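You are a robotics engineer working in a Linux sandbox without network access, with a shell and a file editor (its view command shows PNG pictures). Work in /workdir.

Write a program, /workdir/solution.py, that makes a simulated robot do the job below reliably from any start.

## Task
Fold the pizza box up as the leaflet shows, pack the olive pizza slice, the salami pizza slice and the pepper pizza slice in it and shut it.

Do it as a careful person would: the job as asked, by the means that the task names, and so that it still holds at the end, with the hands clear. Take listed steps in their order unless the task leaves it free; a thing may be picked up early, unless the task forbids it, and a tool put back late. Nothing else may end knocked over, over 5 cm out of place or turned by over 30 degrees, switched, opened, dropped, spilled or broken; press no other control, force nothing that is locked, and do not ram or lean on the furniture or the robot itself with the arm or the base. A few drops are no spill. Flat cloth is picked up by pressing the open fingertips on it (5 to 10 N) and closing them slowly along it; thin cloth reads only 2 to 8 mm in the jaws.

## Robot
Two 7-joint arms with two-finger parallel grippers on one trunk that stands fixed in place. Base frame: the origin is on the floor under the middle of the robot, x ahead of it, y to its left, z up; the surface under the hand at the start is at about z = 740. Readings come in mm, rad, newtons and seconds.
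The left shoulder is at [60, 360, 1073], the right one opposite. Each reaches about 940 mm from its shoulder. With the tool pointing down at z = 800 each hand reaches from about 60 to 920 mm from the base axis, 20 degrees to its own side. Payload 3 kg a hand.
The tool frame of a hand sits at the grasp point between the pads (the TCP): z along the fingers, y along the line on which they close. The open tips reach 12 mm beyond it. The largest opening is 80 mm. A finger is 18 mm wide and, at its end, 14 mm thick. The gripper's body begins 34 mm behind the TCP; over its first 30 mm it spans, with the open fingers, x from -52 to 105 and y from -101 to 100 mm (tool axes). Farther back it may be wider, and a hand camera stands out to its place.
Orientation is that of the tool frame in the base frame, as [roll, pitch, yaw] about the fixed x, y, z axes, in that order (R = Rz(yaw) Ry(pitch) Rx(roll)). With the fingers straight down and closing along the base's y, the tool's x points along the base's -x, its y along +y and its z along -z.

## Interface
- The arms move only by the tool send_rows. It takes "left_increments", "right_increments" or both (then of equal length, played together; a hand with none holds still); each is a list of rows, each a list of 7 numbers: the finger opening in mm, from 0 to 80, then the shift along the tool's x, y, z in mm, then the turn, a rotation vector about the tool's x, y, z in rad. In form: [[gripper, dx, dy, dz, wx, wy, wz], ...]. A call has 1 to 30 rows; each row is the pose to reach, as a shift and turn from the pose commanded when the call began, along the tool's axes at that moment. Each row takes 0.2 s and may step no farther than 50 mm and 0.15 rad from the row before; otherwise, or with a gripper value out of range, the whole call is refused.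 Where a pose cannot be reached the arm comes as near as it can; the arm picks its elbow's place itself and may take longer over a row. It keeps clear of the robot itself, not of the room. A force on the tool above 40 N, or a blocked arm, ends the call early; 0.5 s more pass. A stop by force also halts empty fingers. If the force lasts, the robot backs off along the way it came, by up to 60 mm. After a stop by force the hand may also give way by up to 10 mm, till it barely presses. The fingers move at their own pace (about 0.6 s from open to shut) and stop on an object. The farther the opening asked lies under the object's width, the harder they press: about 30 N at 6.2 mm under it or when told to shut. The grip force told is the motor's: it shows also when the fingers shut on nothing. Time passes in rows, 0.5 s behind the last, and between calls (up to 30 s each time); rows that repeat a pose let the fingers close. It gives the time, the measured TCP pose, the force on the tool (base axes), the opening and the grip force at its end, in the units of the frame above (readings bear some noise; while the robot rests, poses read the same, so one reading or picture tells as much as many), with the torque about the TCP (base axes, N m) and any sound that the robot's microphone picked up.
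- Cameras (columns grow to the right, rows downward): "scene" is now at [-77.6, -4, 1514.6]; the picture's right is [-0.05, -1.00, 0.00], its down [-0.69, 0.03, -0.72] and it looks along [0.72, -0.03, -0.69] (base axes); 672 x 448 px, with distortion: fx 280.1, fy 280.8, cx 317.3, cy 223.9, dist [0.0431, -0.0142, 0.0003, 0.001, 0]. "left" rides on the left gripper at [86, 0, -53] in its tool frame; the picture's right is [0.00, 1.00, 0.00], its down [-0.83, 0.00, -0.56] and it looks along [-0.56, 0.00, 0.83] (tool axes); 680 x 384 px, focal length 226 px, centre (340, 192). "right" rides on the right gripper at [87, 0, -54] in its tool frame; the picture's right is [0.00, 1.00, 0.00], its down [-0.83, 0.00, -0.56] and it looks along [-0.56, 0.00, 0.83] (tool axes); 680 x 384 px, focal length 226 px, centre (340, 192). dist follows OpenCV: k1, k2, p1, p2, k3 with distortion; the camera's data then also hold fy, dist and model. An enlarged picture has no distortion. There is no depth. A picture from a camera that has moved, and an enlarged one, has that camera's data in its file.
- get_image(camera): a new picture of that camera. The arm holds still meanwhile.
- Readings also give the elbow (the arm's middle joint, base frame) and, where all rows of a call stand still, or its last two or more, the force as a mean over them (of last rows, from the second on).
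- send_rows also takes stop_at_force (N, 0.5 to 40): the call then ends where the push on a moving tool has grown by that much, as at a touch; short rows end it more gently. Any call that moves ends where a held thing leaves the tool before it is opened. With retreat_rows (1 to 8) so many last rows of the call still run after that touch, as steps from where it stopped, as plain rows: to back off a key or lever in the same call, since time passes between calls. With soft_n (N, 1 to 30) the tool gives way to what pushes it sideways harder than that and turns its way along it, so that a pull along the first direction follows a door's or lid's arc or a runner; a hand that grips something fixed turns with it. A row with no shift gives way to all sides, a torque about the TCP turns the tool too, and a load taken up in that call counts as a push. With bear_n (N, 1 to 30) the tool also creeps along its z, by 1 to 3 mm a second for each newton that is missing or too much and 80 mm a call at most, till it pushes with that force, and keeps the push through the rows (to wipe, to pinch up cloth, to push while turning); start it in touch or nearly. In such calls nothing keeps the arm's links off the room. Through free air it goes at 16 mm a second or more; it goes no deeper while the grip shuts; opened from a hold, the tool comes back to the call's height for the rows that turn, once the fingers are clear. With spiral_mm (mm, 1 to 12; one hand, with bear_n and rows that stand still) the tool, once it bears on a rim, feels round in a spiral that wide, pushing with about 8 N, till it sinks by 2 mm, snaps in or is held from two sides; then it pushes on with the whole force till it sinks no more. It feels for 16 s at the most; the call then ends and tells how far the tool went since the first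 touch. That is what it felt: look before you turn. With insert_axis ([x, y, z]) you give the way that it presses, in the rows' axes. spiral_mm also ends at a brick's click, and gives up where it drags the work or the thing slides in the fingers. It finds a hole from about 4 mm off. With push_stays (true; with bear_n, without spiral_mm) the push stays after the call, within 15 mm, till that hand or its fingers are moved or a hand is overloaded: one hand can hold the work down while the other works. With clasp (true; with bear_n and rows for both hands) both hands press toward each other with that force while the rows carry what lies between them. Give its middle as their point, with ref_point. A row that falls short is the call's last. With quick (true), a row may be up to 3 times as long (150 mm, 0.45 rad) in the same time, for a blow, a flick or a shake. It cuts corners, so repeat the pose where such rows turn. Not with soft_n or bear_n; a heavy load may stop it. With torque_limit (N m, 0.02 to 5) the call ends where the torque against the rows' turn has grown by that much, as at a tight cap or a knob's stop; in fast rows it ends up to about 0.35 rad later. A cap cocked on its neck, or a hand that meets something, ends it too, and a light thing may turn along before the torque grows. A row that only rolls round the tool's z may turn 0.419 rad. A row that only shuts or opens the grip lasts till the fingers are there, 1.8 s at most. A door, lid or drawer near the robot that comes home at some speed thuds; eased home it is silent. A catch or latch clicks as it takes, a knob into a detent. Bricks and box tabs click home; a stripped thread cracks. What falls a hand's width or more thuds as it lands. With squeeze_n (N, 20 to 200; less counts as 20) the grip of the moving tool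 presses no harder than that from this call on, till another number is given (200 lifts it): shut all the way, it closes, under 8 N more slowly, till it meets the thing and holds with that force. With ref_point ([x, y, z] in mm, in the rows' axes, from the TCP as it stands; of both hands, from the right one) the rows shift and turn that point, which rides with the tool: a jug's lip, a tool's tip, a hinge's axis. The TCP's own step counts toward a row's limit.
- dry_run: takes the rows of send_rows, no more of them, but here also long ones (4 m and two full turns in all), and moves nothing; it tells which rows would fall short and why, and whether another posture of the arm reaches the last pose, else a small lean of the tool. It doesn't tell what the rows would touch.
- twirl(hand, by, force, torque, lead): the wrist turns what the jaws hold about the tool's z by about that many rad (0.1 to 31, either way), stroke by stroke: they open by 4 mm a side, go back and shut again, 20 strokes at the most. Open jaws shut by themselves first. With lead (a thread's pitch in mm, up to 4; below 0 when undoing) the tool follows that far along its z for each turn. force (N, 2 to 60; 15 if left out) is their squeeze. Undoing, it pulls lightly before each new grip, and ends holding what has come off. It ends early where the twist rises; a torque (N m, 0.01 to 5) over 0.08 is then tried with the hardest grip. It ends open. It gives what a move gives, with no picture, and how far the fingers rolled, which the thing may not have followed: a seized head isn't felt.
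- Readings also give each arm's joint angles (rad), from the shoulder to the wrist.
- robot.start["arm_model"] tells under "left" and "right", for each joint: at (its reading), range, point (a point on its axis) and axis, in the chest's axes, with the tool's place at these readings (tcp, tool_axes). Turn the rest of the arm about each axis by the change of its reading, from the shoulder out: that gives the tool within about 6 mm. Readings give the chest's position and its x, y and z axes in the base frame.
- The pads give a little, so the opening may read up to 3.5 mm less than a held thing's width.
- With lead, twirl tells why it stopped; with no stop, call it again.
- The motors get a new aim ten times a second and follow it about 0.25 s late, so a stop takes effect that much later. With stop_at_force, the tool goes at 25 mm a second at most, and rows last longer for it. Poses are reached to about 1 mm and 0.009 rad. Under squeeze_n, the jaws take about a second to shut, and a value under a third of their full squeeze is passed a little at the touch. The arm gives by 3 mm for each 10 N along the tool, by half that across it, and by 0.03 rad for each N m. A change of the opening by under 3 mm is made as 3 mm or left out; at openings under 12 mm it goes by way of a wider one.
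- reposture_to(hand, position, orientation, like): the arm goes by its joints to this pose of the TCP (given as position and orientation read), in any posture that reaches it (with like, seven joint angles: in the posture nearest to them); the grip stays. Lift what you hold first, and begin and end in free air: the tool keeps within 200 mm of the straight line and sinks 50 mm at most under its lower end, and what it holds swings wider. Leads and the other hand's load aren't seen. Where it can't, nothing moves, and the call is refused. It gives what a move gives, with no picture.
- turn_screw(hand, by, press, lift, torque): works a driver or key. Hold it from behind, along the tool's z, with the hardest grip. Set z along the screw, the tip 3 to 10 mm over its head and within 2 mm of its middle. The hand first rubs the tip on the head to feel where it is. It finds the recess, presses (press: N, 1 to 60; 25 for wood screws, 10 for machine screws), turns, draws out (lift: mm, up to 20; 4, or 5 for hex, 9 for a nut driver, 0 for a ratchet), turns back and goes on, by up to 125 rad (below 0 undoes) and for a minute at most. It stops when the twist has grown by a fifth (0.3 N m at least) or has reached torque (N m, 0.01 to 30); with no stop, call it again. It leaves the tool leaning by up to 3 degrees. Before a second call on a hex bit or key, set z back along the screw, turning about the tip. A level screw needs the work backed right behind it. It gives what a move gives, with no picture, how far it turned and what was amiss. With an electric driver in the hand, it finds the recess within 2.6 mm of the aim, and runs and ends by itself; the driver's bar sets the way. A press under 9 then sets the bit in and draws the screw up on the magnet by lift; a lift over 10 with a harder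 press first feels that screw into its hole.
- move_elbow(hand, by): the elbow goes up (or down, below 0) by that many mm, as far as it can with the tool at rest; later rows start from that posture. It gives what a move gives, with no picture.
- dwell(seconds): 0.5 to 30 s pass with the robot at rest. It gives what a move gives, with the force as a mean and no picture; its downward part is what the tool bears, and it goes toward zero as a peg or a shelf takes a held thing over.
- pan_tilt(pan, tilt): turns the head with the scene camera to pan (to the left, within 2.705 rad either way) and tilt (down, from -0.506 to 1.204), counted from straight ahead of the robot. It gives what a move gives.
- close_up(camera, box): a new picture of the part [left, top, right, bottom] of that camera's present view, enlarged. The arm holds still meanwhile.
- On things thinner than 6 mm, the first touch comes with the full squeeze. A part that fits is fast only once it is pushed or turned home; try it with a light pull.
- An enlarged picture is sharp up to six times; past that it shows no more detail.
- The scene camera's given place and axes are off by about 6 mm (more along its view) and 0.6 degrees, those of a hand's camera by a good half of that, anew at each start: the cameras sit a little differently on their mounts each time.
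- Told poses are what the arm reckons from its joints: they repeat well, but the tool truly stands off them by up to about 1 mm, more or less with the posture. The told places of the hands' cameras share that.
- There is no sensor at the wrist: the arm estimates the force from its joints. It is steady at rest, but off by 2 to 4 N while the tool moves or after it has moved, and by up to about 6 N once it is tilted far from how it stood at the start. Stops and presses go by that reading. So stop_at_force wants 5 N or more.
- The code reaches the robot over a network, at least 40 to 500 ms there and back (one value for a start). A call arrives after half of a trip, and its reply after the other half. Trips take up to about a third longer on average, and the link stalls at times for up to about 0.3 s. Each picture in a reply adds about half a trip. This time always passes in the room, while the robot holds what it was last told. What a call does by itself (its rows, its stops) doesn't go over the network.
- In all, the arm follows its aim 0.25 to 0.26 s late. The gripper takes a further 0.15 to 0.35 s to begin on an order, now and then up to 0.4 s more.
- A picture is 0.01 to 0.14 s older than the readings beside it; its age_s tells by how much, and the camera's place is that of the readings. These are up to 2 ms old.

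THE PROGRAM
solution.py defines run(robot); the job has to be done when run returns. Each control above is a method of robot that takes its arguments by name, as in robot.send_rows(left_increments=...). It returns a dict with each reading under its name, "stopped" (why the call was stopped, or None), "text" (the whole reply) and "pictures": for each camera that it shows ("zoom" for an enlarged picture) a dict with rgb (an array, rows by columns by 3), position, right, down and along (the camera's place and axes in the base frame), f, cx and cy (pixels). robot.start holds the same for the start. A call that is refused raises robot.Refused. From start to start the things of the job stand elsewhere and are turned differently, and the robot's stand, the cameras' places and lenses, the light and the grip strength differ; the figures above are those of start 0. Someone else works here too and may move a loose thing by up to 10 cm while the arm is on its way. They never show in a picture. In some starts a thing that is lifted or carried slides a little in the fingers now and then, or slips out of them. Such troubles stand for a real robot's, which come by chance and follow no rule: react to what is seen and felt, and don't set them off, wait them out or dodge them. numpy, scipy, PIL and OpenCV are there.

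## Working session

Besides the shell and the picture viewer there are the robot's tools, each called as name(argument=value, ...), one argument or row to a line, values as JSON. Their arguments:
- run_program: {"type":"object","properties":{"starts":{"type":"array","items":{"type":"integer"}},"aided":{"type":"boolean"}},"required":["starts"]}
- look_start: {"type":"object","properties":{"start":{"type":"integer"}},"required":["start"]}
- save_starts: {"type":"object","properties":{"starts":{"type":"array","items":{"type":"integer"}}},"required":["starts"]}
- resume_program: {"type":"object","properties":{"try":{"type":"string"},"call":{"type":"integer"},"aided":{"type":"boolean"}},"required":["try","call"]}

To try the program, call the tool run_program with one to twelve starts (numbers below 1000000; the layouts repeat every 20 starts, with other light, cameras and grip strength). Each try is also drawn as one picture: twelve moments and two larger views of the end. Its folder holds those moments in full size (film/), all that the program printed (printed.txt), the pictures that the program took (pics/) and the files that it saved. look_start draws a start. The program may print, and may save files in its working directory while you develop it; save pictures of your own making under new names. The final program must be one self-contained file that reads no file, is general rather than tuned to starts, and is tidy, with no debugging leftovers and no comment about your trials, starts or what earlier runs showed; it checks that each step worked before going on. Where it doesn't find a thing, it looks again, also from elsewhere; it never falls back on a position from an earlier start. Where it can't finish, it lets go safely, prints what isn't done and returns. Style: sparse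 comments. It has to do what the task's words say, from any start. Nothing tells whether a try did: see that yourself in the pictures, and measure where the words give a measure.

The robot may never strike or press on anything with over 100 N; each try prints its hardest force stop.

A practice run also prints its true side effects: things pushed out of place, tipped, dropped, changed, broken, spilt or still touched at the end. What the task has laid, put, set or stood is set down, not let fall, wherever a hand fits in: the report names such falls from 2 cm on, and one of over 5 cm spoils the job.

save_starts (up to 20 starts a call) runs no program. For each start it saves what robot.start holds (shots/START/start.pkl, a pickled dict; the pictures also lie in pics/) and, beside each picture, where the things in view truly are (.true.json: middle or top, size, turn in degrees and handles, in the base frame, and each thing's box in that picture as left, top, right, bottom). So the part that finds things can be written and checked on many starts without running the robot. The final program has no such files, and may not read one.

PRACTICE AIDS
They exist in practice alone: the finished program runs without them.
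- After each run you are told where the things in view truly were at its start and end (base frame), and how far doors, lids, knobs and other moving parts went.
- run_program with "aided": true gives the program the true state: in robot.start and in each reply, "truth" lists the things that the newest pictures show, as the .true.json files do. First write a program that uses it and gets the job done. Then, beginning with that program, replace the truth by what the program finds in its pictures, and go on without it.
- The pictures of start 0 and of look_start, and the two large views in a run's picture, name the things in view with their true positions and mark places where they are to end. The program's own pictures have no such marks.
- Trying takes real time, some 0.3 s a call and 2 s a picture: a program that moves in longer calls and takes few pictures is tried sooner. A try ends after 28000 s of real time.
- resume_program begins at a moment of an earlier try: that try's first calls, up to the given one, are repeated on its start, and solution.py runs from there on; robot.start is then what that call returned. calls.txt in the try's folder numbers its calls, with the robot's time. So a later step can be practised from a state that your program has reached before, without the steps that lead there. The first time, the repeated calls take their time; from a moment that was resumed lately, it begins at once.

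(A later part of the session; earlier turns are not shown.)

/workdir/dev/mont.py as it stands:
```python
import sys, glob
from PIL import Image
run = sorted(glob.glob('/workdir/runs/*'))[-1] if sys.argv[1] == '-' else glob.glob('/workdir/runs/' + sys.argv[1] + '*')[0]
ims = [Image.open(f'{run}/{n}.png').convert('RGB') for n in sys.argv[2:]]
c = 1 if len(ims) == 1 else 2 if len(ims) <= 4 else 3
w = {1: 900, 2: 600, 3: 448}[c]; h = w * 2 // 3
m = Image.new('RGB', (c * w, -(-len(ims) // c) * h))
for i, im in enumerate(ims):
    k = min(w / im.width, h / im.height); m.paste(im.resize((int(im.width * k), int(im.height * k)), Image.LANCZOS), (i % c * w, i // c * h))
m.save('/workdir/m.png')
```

```bash
cd /workdir && md5sum solution.py
```

```text
a7b518644dcedaf3c3dc46b595128f8f  solution.py
```

run_program(
  starts=[46612,47713,48814,49916,51017,52118],
)

```text
start 46612: the program ran to its end; ended at 624 s after 263 calls; force stops 0; side effects: none; picture: runs/095_start46612/film.png
truly, at the start (base frame, mm): pizza box middle [678.0, -199.0, 741.0], turned 171.0 degrees; olive pizza slice middle [778.0, 232.0, 753.0], turned 103.0 degrees; pizza box inside top [678.0, -200.0, 743.0], turned 171.0 degrees; salami pizza slice middle [697.0, 208.0, 753.0], turned 106.0 degrees; pepper pizza slice middle [616.0, 185.0, 753.0], turned 109.0 degrees; pizza tray middle [697.0, 208.0, 745.0], turned 106.0 degrees; pizza box right side middle [552.0, -179.0, 741.0], turned to 0.0 degrees (shut 90.0, open 0.0); pizza box right back ear middle [532.0, -309.0, 741.0], turned to 0.0 degrees (shut 90.0, open 0.0); pizza box back wall middle [657.0, -329.0, 741.0], turned to -0.0 degrees (shut 90.0, open 0.0); pizza box right front ear middle [573.0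, -48.0, 741.0], turned to -0.0 degrees (shut 90.0, open 0.0); pizza box front wall middle [699.0, -68.0, 741.0], turned to -0.0 degrees (shut 90.0, open 0.0); pizza box inner wall middle [707.0, -11.0, 741.0], turned to 0.0 degrees (shut 90.0, open 0.0); pizza box wall top middle [703.0, -39.0, 741.0], turned to -0.0 degrees (shut 90.0, open 0.0); pizza box right lid wing middle [521.0, -440.0, 741.0], turned to 0.0 degrees (shut 90.0, open 0.0); pizza box left side middle [804.0, -218.0, 741.0], turned to 0.0 degrees (shut 90.0, open 0.0); pizza box lid middle [638.0, -455.0, 741.0], turned to 0.0 degrees (shut 90.0, open 0.0)
truly, at the end (base frame, mm): pizza box middle [693.0, -50.0, 741.0], turned 90.0 degrees; olive pizza slice middle [635.0, -52.0, 752.0], turned 89.0 degrees; pizza box inside top [691.0, -50.0, 743.0], turned 90.0 degrees; salami pizza slice middle [725.0, -93.0, 752.0], turned 179.0 degrees; pepper pizza slice middle [728.0, -13.0, 752.0], turned 179.0 degrees; pizza tray middle [697.0, 208.0, 745.0], turned 106.0 degrees; pizza box right back ear middle [590.0, 24.0, 767.0], turned to 90.0 degrees (shut 90.0, open 0.0); tea towel middle [382.0, 700.0, 853.0], its own corners [[496.0, 867.0, 851.0], [491.0, 865.0, 853.0], [493.0, 858.0, 854.0], [492.0, 853.0, 856.0]], 26% lying open; pizza box left lid wing middle [691.0, -148.0, 772.0], turned to 87.8 degrees (shut 90.0, open 0.0); pizza box left side middle [692.0, -152.0, 767.0], turned to 89.2 degrees (shut 90.0, open 0.0)
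truly, parts that move: pizza box right side turns from 90 (shut) to 0 (open) degrees: 0 at the start, 0 to 89.5 on the way, 89.2 at the end; pizza box right back ear turns from 90 (shut) to 0 (open) degrees: 0 at the start, 0 to 150.4 on the way, 90 at the end; pizza box back wall turns from 90 (shut) to 0 (open) degrees: -0 at the start, -3.6 to 90.5 on the way, 90.5 at the end; pizza box right front ear turns from 90 (shut) to 0 (open) degrees: -0 at the start, -0.2 to 146.4 on the way, 89.6 at the end; pizza box front wall turns from 90 (shut) to 0 (open) degrees: -0 at the start, -0.6 to 91.2 on the way, 89.5 at the end; pizza box inner wall turns from 90 (shut) to 0 (open) degrees: 0 at the start, 0 to 109.3 on the way, 93.3 at the end; pizza box wall top turns from 90 (shut) to 0 (open) degrees: -0 at the start, -0 to 91.3 on the way, 85.9 at the end; pizza box right lid wing turns from 90 (shut) to 0 (open) degrees: 0 at the start, 0 to 95.4 on the way, 87.8 at the end
The box is folded, packed and shut.

start 47713: the program ran to its end; ended at 595 s after 260 calls; force stops 0; side effects: none; picture: runs/095_start47713/film.png
truly, at the start (base frame, mm): pizza box middle [705.0, -113.0, 741.0], turned 173.0 degrees; olive pizza slice middle [647.0, 225.0, 753.0], turned -98.0 degrees; pizza box inside top [705.0, -115.0, 743.0], turned 173.0 degrees; salami pizza slice middle [731.0, 218.0, 753.0], turned -95.0 degrees; pepper pizza slice middle [814.0, 210.0, 753.0], turned -92.0 degrees; pizza box right side middle [579.0, -99.0, 741.0], turned to 0.0 degrees (shut 90.0, open 0.0); pizza box right back ear middle [564.0, -230.0, 741.0], turned to 0.0 degrees (shut 90.0, open 0.0); pizza box back wall middle [690.0, -245.0, 741.0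], turned to -0.0 degrees (shut 90.0, open 0.0); pizza tray middle [731.0, 218.0, 745.0], turned -95.0 degrees; pizza box right front ear middle [594.0, 33.0, 741.0], turned to -0.0 degrees (shut 90.0, open 0.0); pizza box front wall middle [720.0, 18.0, 741.0], turned to -0.0 degrees (shut 90.0, open 0.0); pizza box right lid wing middle [558.0, -361.0, 741.0], turned to 0.0 degrees (shut 90.0, open 0.0); pizza box left side middle [831.0, -128.0, 741.0], turned to 0.0 degrees (shut 90.0, open 0.0); pizza box lid middle [675.0, -371.0, 741.0], turned to 0.0 degrees (shut 90.0, open 0.0); pizza box left back ear middle [816.0, -259.0, 741.0], turned to 0.0 degrees (shut 90.0, open 0.0); pizza box wall top middle [724.0, 47.0, 741.0], turned to -0.0 degrees (shut 90.0, open 0.0)
truly, at the end (base frame, mm): pizza box middle [698.0, -45.0, 741.0], turned 91.0 degrees; olive pizza slice middle [640.0, -45.0, 752.0], turned -90.0 degrees; salami pizza slice middle [730.0, -85.0, 752.0], turned 1.0 degrees; pepper pizza slice middle [731.0, -5.0, 752.0], turned 0.0 degrees; pizza tray middle [731.0, 218.0, 745.0], turned -95.0 degrees; pizza box right back ear middle [594.0, 28.0, 767.0], turned to 90.0 degrees (shut 90.0, open 0.0)
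truly, parts that move: pizza box right side turns from 90 (shut) to 0 (open) degrees: 0 at the start, 0 to 90 on the way, 89.2 at the end; pizza box right back ear turns from 90 (shut) to 0 (open) degrees: 0 at the start, 0 to 150.6 on the way, 90 at the end; pizza box back wall turns from 90 (shut) to 0 (open) degrees: -0 at the start, -3.8 to 90.5 on the way, 90.5 at the end; pizza box right front ear turns from 90 (shut) to 0 (open) degrees: -0 at the start, -0.4 to 146.2 on the way, 89.6 at the end; pizza box front wall turns from 90 (shut) to 0 (open) degrees: -0 at the start, -0.2 to 91.1 on the way, 89.4 at the end; pizza box right lid wing turns from 90 (shut) to 0 (open) degrees: 0 at the start, 0 to 95.6 on the way, 87.8 at the end; pizza box left side turns from 90 (shut) to 0 (open) degrees: 0 at the start, 0 to 149.9 on the way, 89.2 at the end; pizza box lid turns from 90 (shut) to 0 (open) degrees: 0 at the start, -2.1 to 89.5 on the way, 89.5 at the end
The box is folded, packed and shut.

start 48814: the program ran to its end; ended at 645 s after 260 calls; force stops 0; side effects: none; picture: runs/095_start48814/film.png
truly, at the start (base frame, mm): pizza box middle [655.0, -6.0, 741.0], turned 171.0 degrees; olive pizza slice middle [616.0, 348.0, 753.0], turned -99.0 degrees; pizza box inside top [655.0, -8.0, 743.0], turned 171.0 degrees; salami pizza slice middle [700.0, 339.0, 753.0], turned -96.0 degrees; pepper pizza slice middle [783.0, 331.0, 753.0], turned -93.0 degrees; pizza box back wall middle [635.0, -137.0, 741.0], turned to -0.0 degrees (shut 90.0, open 0.0); pizza box lid middle [616.0, -263.0, 741.0], turned to 0.0 degrees (shut 90.0, open 0.0); pizza box right back ear middle [510.0, -118.0, 741.0], turned to 0.0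 degrees (shut 90.0, open 0.0); pizza box left back ear middle [761.0, -155.0, 741.0], turned to 0.0 degrees (shut 90.0, open 0.0); pizza box right lid wing middle [500.0, -249.0, 741.0], turned to 0.0 degrees (shut 90.0, open 0.0); pizza box left lid wing middle [732.0, -284.0, 741.0], turned to 0.0 degrees (shut 90.0, open 0.0); pizza box right side middle [529.0, 13.0, 741.0], turned to 0.0 degrees (shut 90.0, open 0.0); pizza box left side middle [781.0, -25.0, 741.0], turned to 0.0 degrees (shut 90.0, open 0.0); pizza box lid flap middle [598.0, -384.0, 741.0], turned to 0.0 degrees (shut 90.0, open 0.0); pizza box right front ear middle [549.0, 144.0, 741.0], turned to -0.0 degrees (shut 90.0, open 0.0); pizza box front wall middle [675.0, 125.0, 741.0], turned to -0.0 degrees (shut 90.0, open 0.0)
truly, at the end (base frame, mm): pizza box middle [691.0, -45.0, 741.0], turned 91.0 degrees; olive pizza slice middle [632.0, -46.0, 752.0], turned -89.0 degrees; salami pizza slice middle [722.0, -86.0, 752.0], turned 1.0 degrees; pepper pizza slice middle [722.0, -6.0, 752.0], turned 1.0 degrees; pizza tray middle [700.0, 339.0, 745.0], turned -96.0 degrees; pizza box right back ear middle [587.0, 28.0, 767.0], turned to 90.0 degrees (shut 90.0, open 0.0)
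truly, parts that move: pizza box back wall turns from 90 (shut) to 0 (open) degrees: -0 at the start, -3.6 to 90.5 on the way, 90.5 at the end; pizza box lid turns from 90 (shut) to 0 (open) degrees: 0 at the start, -2.1 to 89.6 on the way, 89.6 at the end; pizza box right back ear turns from 90 (shut) to 0 (open) degrees: 0 at the start, 0 to 151 on the way, 90 at the end; pizza box left back ear turns from 90 (shut) to 0 (open) degrees: 0 at the start, -33.9 to 151.6 on the way, 90 at the end; pizza box right lid wing turns from 90 (shut) to 0 (open) degrees: 0 at the start, 0 to 94.6 on the way, 87.8 at the end; pizza box left lid wing turns from 90 (shut) to 0 (open) degrees: 0 at the start, 0 to 94.7 on the way, 87.8 at the end; pizza box right side turns from 90 (shut) to 0 (open) degrees: 0 at the start, 0 to 90 on the way, 89.2 at the end; pizza box left side turns from 90 (shut) to 0 (open) degrees: 0 at the start, 0 to 150.2 on the way, 89.2 at the end
The box is folded, packed and shut.

start 49916: the program ran to its end; ended at 644 s after 261 calls; force stops 0; side effects: none; picture: runs/095_start49916/film.png
truly, at the start (base frame, mm): pizza box middle [724.0, -25.0, 741.0], turned -178.0 degrees; olive pizza slice middle [699.0, 365.0, 753.0], turned -129.0 degrees; pizza box inside top [724.0, -26.0, 743.0], turned -178.0 degrees; salami pizza slice middle [768.0, 316.0, 753.0], turned -126.0 degrees; pepper pizza slice middle [836.0, 267.0, 753.0], turned -123.0 degrees; pizza box right back ear middle [603.0, -162.0, 741.0], turned to 0.0 degrees (shut 90.0, open 0.0); pizza box back wall middle [730.0, -157.0, 741.0], turned to -0.0 degrees (shut 90.0, open 0.0); pizza box right side middle [597.0, -30.0, 741.0], turned to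 0.0 degrees (shut 90.0, open 0.0); pizza box right lid wing middle [618.0, -292.0, 741.0], turned to 0.0 degrees (shut 90.0, open 0.0); pizza box lid middle [735.0, -284.0, 741.0], turned to 0.0 degrees (shut 90.0, open 0.0); pizza box left back ear middle [856.0, -151.0, 741.0], turned to 0.0 degrees (shut 90.0, open 0.0); pizza box left side middle [851.0, -20.0, 741.0], turned to 0.0 degrees (shut 90.0, open 0.0); pizza tray middle [768.0, 316.0, 745.0], turned -126.0 degrees; pizza box left lid wing middle [852.0, -283.0, 741.0], turned to 0.0 degrees (shut 90.0, open 0.0); pizza box right front ear middle [592.0, 102.0, 741.0], turned to -0.0 degrees (shut 90.0, open 0.0); pizza box front wall middle [719.0, 107.0, 741.0], turned to -0.0 degrees (shut 90.0, open 0.0)
truly, at the end (base frame, mm): pizza box middle [709.0, -45.0, 741.0], turned 90.0 degrees; olive pizza slice middle [652.0, -47.0, 752.0], turned -89.0 degrees; salami pizza slice middle [745.0, -85.0, 752.0], turned 1.0 degrees; pepper pizza slice middle [744.0, -5.0, 752.0], turned 0.0 degrees; pizza tray middle [768.0, 316.0, 745.0], turned -126.0 degrees; pizza box right back ear middle [605.0, 28.0, 767.0], turned to 90.0 degrees (shut 90.0, open 0.0)
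truly, parts that move: pizza box right back ear turns from 90 (shut) to 0 (open) degrees: 0 at the start, 0 to 151 on the way, 90 at the end; pizza box back wall turns from 90 (shut) to 0 (open) degrees: -0 at the start, -3.7 to 90.5 on the way, 90.5 at the end; pizza box right side turns from 90 (shut) to 0 (open) degrees: 0 at the start, 0 to 89.9 on the way, 89.2 at the end; pizza box right lid wing turns from 90 (shut) to 0 (open) degrees: 0 at the start, 0 to 94.9 on the way, 87.8 at the end; pizza box lid turns from 90 (shut) to 0 (open) degrees: 0 at the start, -2.3 to 89.9 on the way, 89.9 at the end; pizza box left back ear turns from 90 (shut) to 0 (open) degrees: 0 at the start, -32.4 to 151.2 on the way, 90 at the end; pizza box left side turns from 90 (shut) to 0 (open) degrees: 0 at the start, 0 to 149.8 on the way, 89.2 at the end; pizza box left lid wing turns from 90 (shut) to 0 (open) degrees: 0 at the start, 0 to 94 on the way, 87.8 at the end
The box is folded, packed and shut.

start 51017: the program ran to its end; ended at 250 s after 91 calls; force stops 0; side effects: none; picture: runs/095_start51017/film.png
truly, at the start (base frame, mm): pizza box middle [706.0, 4.0, 741.0], turned -175.0 degrees; olive pizza slice middle [743.0, 392.0, 753.0], turned -142.0 degrees; pizza box inside top [706.0, 2.0, 743.0], turned -175.0 degrees; salami pizza slice middle [798.0, 329.0, 753.0], turned -139.0 degrees; pepper pizza slice middle [853.0, 265.0, 753.0], turned -136.0 degrees; pizza box right back ear middle [591.0, -139.0, 741.0], turned to 0.0 degrees (shut 90.0, open 0.0); pizza box right side middle [580.0, -7.0, 741.0], turned to 0.0 degrees (shut 90.0, open 0.0); pizza box right lid wing middle [612.0, -268.0, 741.0], turned to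 0.0 degrees (shut 90.0, open 0.0); pizza box back wall middle [718.0, -128.0, 741.0], turned to -0.0 degrees (shut 90.0, open 0.0); pizza box lid middle [729.0, -255.0, 741.0], turned to 0.0 degrees (shut 90.0, open 0.0); pizza box right front ear middle [568.0, 125.0, 741.0], turned to -0.0 degrees (shut 90.0, open 0.0); pizza box inner wall middle [690.0, 192.0, 741.0], turned to 0.0 degrees (shut 90.0, open 0.0); pizza box wall top middle [692.0, 164.0, 741.0], turned to -0.0 degrees (shut 90.0, open 0.0); pizza box left back ear middle [844.0, -116.0, 741.0], turned to 0.0 degrees (shut 90.0, open 0.0); pizza tray middle [798.0, 329.0, 745.0], turned -139.0 degrees; pizza box lid flap middle [740.0, -377.0, 741.0], turned to 0.0 degrees (shut 90.0, open 0.0)
truly, at the end (base frame, mm): pizza box middle [620.0, 79.0, 742.0], turned 173.0 degrees; olive pizza slice middle [743.0, 392.0, 753.0], turned -142.0 degrees; pizza box inside top [619.0, 78.0, 743.0], turned 173.0 degrees; salami pizza slice middle [798.0, 329.0, 753.0], turned -139.0 degrees; pepper pizza slice middle [853.0, 265.0, 753.0], turned -136.0 degrees; pizza box right front ear middle [521.0, 225.0, 762.0], turned to -3.7 degrees (shut 90.0, open 0.0); pizza box lid flap middle [572.0, -300.0, 742.0], turned to 1.3 degrees (shut 90.0, open 0.0); pizza box inner wall middle [643.0, 267.0, 742.0], turned to 1.1 degrees (shut 90.0, open 0.0); pizza box wall top middle [640.0, 239.0, 742.0], turned to 0.9 degrees (shut 90.0, open 0.0); pizza box front wall middle [636.0, 211.0, 742.0], turned to -0.0 degrees (shut 90.0, open 0.0); pizza box right side middle [506.0, 94.0, 763.0], turned to 58.4 degrees (shut 90.0, open 0.0); pizza box left front ear middle [708.0, 178.0, 770.0], turned to 77.6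 degrees (shut 90.0, open 0.0); pizza box right lid wing middle [471.0, -167.0, 742.0], turned to 0.0 degrees (shut 90.0, open 0.0); pizza box lid middle [587.0, -178.0, 742.0], turned to -0.0 degrees (shut 90.0, open 0.0); pizza box left lid wing middle [703.0, -196.0, 742.0], turned to 1.3 degrees (shut 90.0, open 0.0); pizza tray middle [798.0, 329.0, 745.0], turned -139.0 degrees
truly, parts that move: pizza box right back ear turns from 90 (shut) to 0 (open) degrees: 0 at the start, 0 to 0 on the way, 0 at the end; pizza box right side turns from 90 (shut) to 0 (open) degrees: 0 at the start, 0 to 74.8 on the way, 58.4 at the end; pizza box right lid wing turns from 90 (shut) to 0 (open) degrees: 0 at the start, 0 to 0 on the way, 0 at the end; pizza box back wall turns from 90 (shut) to 0 (open) degrees: -0 at the start, -3.7 to -0 on the way, -3.6 at the end; pizza box lid turns from 90 (shut) to 0 (open) degrees: 0 at the start, -2.5 to 0 on the way, -0 at the end; pizza box right front ear turns from 90 (shut) to 0 (open) degrees: -0 at the start, -3.7 to -0 on the way, -3.7 at the end; pizza box inner wall turns from 90 (shut) to 0 (open) degrees: 0 at the start, 0 to 1.1 on the way, 1.1 at the end; pizza box wall top turns from 90 (shut) to 0 (open) degrees: -0 at the start, -0 to 0.9 on the way, 0.9 at the end
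fold_front_ears: the box is not seen as it should be
fold_front_ears: the box is not seen as it should be
fold_front_ears: the box is not seen as it should be
fold_front_ears: the box is not seen as it should be
fold_front_ears: the box is not seen as it should be
fold_front_ears: the box is not seen as it should be
Not done: fold the front ears in, raise the front wall, roll and lock the inner wall, fold the back ears in, raise the back wall and lid, fold the flap, fold the wings, pack the slices, lead the wings in, shut the lid

start 52118: the program ran to its end; ended at 580 s after 257 calls; force stops 0; side effects: none; picture: runs/095_start52118/film.png
truly, at the start (base frame, mm): pizza box middle [661.0, -192.0, 741.0], turned -180.0 degrees; olive pizza slice middle [841.0, 194.0, 753.0], turned 99.0 degrees; pizza box inside top [661.0, -194.0, 743.0], turned -180.0 degrees; salami pizza slice middle [759.0, 176.0, 753.0], turned 102.0 degrees; pepper pizza slice middle [677.0, 158.0, 753.0], turned 105.0 degrees; pizza box right side middle [533.0, -192.0, 741.0], turned to 0.0 degrees (shut 90.0, open 0.0); pizza box right back ear middle [534.0, -324.0, 741.0], turned to 0.0 degrees (shut 90.0, open 0.0); pizza box back wall middle [661.0, -325.0, 741.0], turned to -0.0 degrees (shut 90.0, open 0.0); pizza box right front ear middle [533.0, -60.0, 741.0], turned to -0.0 degrees (shut 90.0, open 0.0); pizza box right lid wing middle [543.0, -455.0, 741.0], turned to 0.0 degrees (shut 90.0, open 0.0); pizza box lid middle [661.0, -452.0, 741.0], turned to 0.0 degrees (shut 90.0, open 0.0); pizza box front wall middle [660.0, -60.0, 741.0], turned to -0.0 degrees (shut 90.0, open 0.0); pizza box left side middle [788.0, -192.0, 741.0], turned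 to 0.0 degrees (shut 90.0, open 0.0); pizza box left back ear middle [788.0, -324.0, 741.0], turned to 0.0 degrees (shut 90.0, open 0.0); pizza box wall top middle [660.0, -31.0, 741.0], turned to -0.0 degrees (shut 90.0, open 0.0); pizza tray middle [759.0, 176.0, 745.0], turned 102.0 degrees
truly, at the end (base frame, mm): pizza box middle [686.0, -49.0, 741.0], turned 90.0 degrees; olive pizza slice middle [627.0, -48.0, 752.0], turned 90.0 degrees; salami pizza slice middle [720.0, -90.0, 752.0], turned -180.0 degrees; pepper pizza slice middle [717.0, -10.0, 752.0], turned -180.0 degrees; pizza box right back ear middle [583.0, 24.0, 767.0], turned to 90.0 degrees (shut 90.0, open 0.0); tea towel middle [382.0, 700.0, 853.0], its own corners [[496.0, 867.0, 851.0], [491.0, 865.0, 853.0], [493.0, 858.0, 854.0], [492.0, 853.0, 856.0]], 26% lying open; pizza box left lid wing middle [685.0, -147.0, 772.0], turned to 87.8 degrees (shut 90.0, open 0.0); pizza box left side middle [686.0, -151.0, 767.0], turned to 89.2 degrees (shut 90.0, open 0.0); pizza tray middle [759.0, 176.0, 745.0], turned 102.0 degrees
truly, parts that move: pizza box right side turns from 90 (shut) to 0 (open) degrees: 0 at the start, 0 to 89.7 on the way, 89.2 at the end; pizza box right back ear turns from 90 (shut) to 0 (open) degrees: 0 at the start, -0.1 to 150.8 on the way, 90 at the end; pizza box back wall turns from 90 (shut) to 0 (open) degrees: -0 at the start, -3.6 to 90.2 on the way, 90.2 at the end; pizza box right front ear turns from 90 (shut) to 0 (open) degrees: -0 at the start, -0.8 to 145.9 on the way, 89.6 at the end; pizza box right lid wing turns from 90 (shut) to 0 (open) degrees: 0 at the start, 0 to 93.6 on the way, 87.8 at the end; pizza box lid turns from 90 (shut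) to 0 (open) degrees: 0 at the start, -2 to 89.7 on the way, 89.7 at the end; pizza box front wall turns from 90 (shut) to 0 (open) degrees: -0 at the start, -0.9 to 91.2 on the way, 89.4 at the end; pizza box left side turns from 90 (shut) to 0 (open) degrees: 0 at the start, 0 to 149.8 on the way, 89.2 at the end
The box is folded, packed and shut.
```

```bash
cd /workdir; sed -n 44,70p runs/095_start51017/calls.txt | awk '{printf "%s %s %s | ", $1,$2,$4} END{print ""}'; ls runs/095_start51017/pics | grep png | tr '\n' ' '; ls runs/095_start51017/film | tr '\n' ' '
```

```text
44 103.8 send_rows | 45 105.2 send_rows | 46 105.5 close_up | 47 108.0 send_rows | 48 110.8 send_rows | 49 115.9 send_rows | 50 117.7 dwell | 51 122.1 send_rows | 52 122.4 close_up | 53 122.9 get_image | 54 126.5 reposture_to | 55 132.3 send_rows | 56 132.6 close_up | 57 133.5 close_up | 58 134.0 get_image | 59 134.5 get_image | 60 141.2 send_rows | 61 143.7 reposture_to | 62 144.0 close_up | 63 144.5 get_image | 64 145.0 get_image | 65 155.5 close_up | 66 155.9 get_image | 67 156.4 get_image | 68 164.8 close_up | 69 165.3 get_image | 70 165.8 get_image | 
000_left.png 000_right.png 000_scene.png 004_scene.png 005_zoom.png 008_left.png 009_right.png 011_left.png 012_right.png 016_zoom.png 017_zoom.png 018_zoom.png 022_zoom.png 029_zoom.png 033_zoom.png 039_zoom.png 043_zoom.png 051_zoom.png 059_zoom.png 068_zoom.png 069_right.png 073_zoom.png 074_zoom.png 075_left.png 076_right.png 080_zoom.png 081_left.png 082_right.png 083_zoom.png 085_left.png 086_right.png 087_zoom.png 089_left.png 090_right.png 091_zoom.png 093_left.png 094_right.png 095_zoom.png 097_left.png 098_right.png 099_zoom.png 101_left.png 102_right.png 103_zoom.png 105_left.png 106_right.png 107_zoom.png 109_left.png 110_right.png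 111_zoom.png 112_left.png 114_right.png 115_zoom.png 116_left.png 117_right.png 00_0s.png 01_19s.png 02_34s.png 03_54s.png 04_72s.png 05_92s.png 06_108s.png 07_132s.png 08_155s.png 09_188s.png 10_213s.png 11_250s.png 
```

View /workdir/runs/095_start51017/film.png

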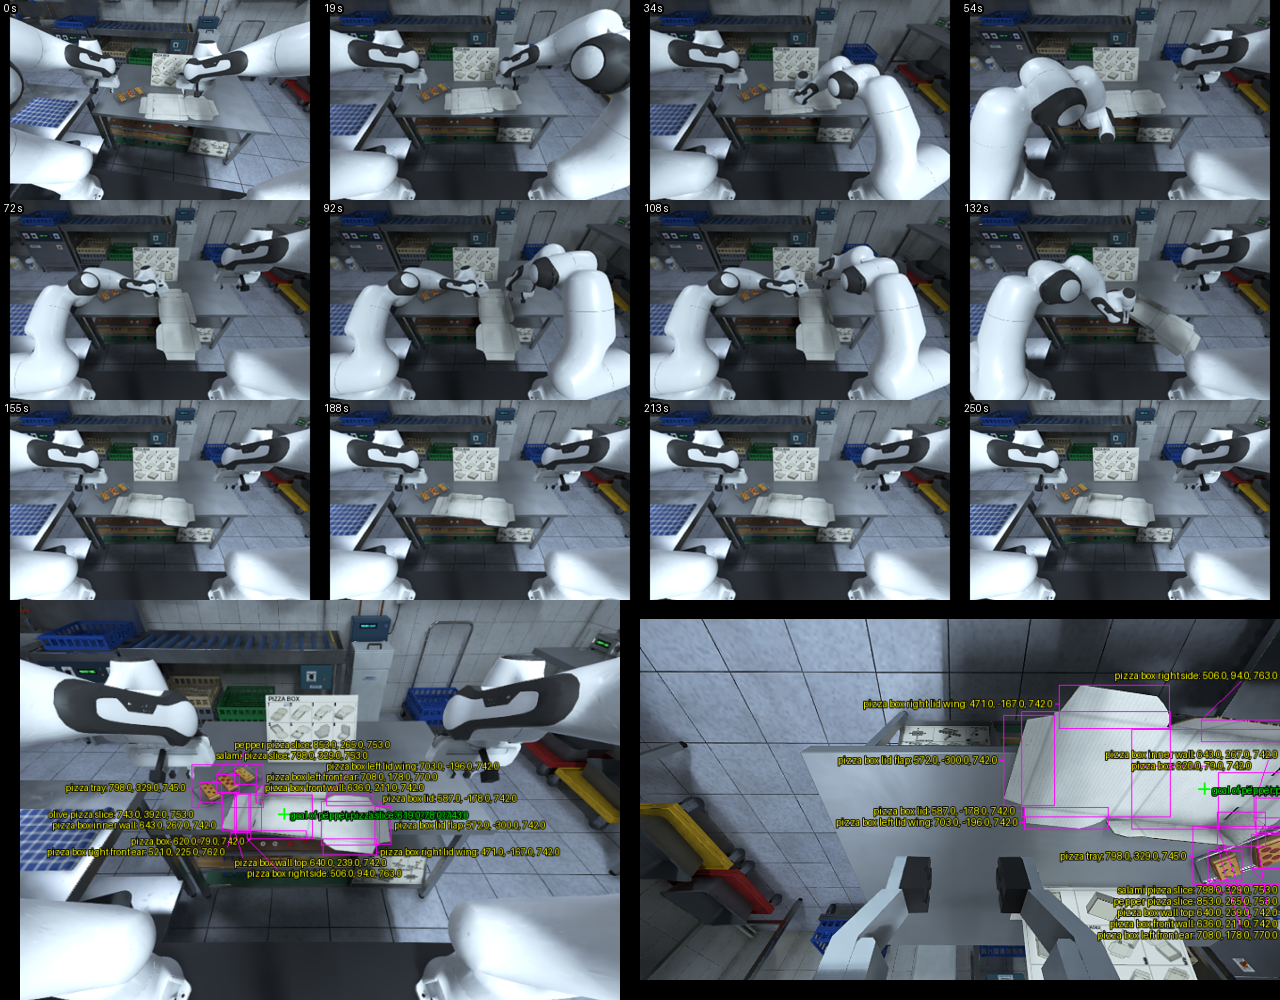

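```bash
cd /workdir && md5sum solution.py bak/final094.py && ls runs | tail -15 && wc -l src/*.py && python3 dev/mont.py 095_start51017 pics/068_zoom pics/073_zoom pics/074_zoom pics/075_left pics/080_zoom film/07_132s
```

```text
a7b518644dcedaf3c3dc46b595128f8f  solution.py
a7b518644dcedaf3c3dc46b595128f8f  bak/final094.py
092_start28505
092_start30707
093_start30707
094_start40005
094_start41107
094_start42210
094_start43311
094_start44402
094_start45515
095_start46612
095_start47713
095_start48814
095_start49916
095_start51017
095_start52118
  162 src/a_geom.py
  230 src/b_see.py
  129 src/b_slices.py
  102 src/c_arms.py
  819 src/d_job.py
 1442 total
```

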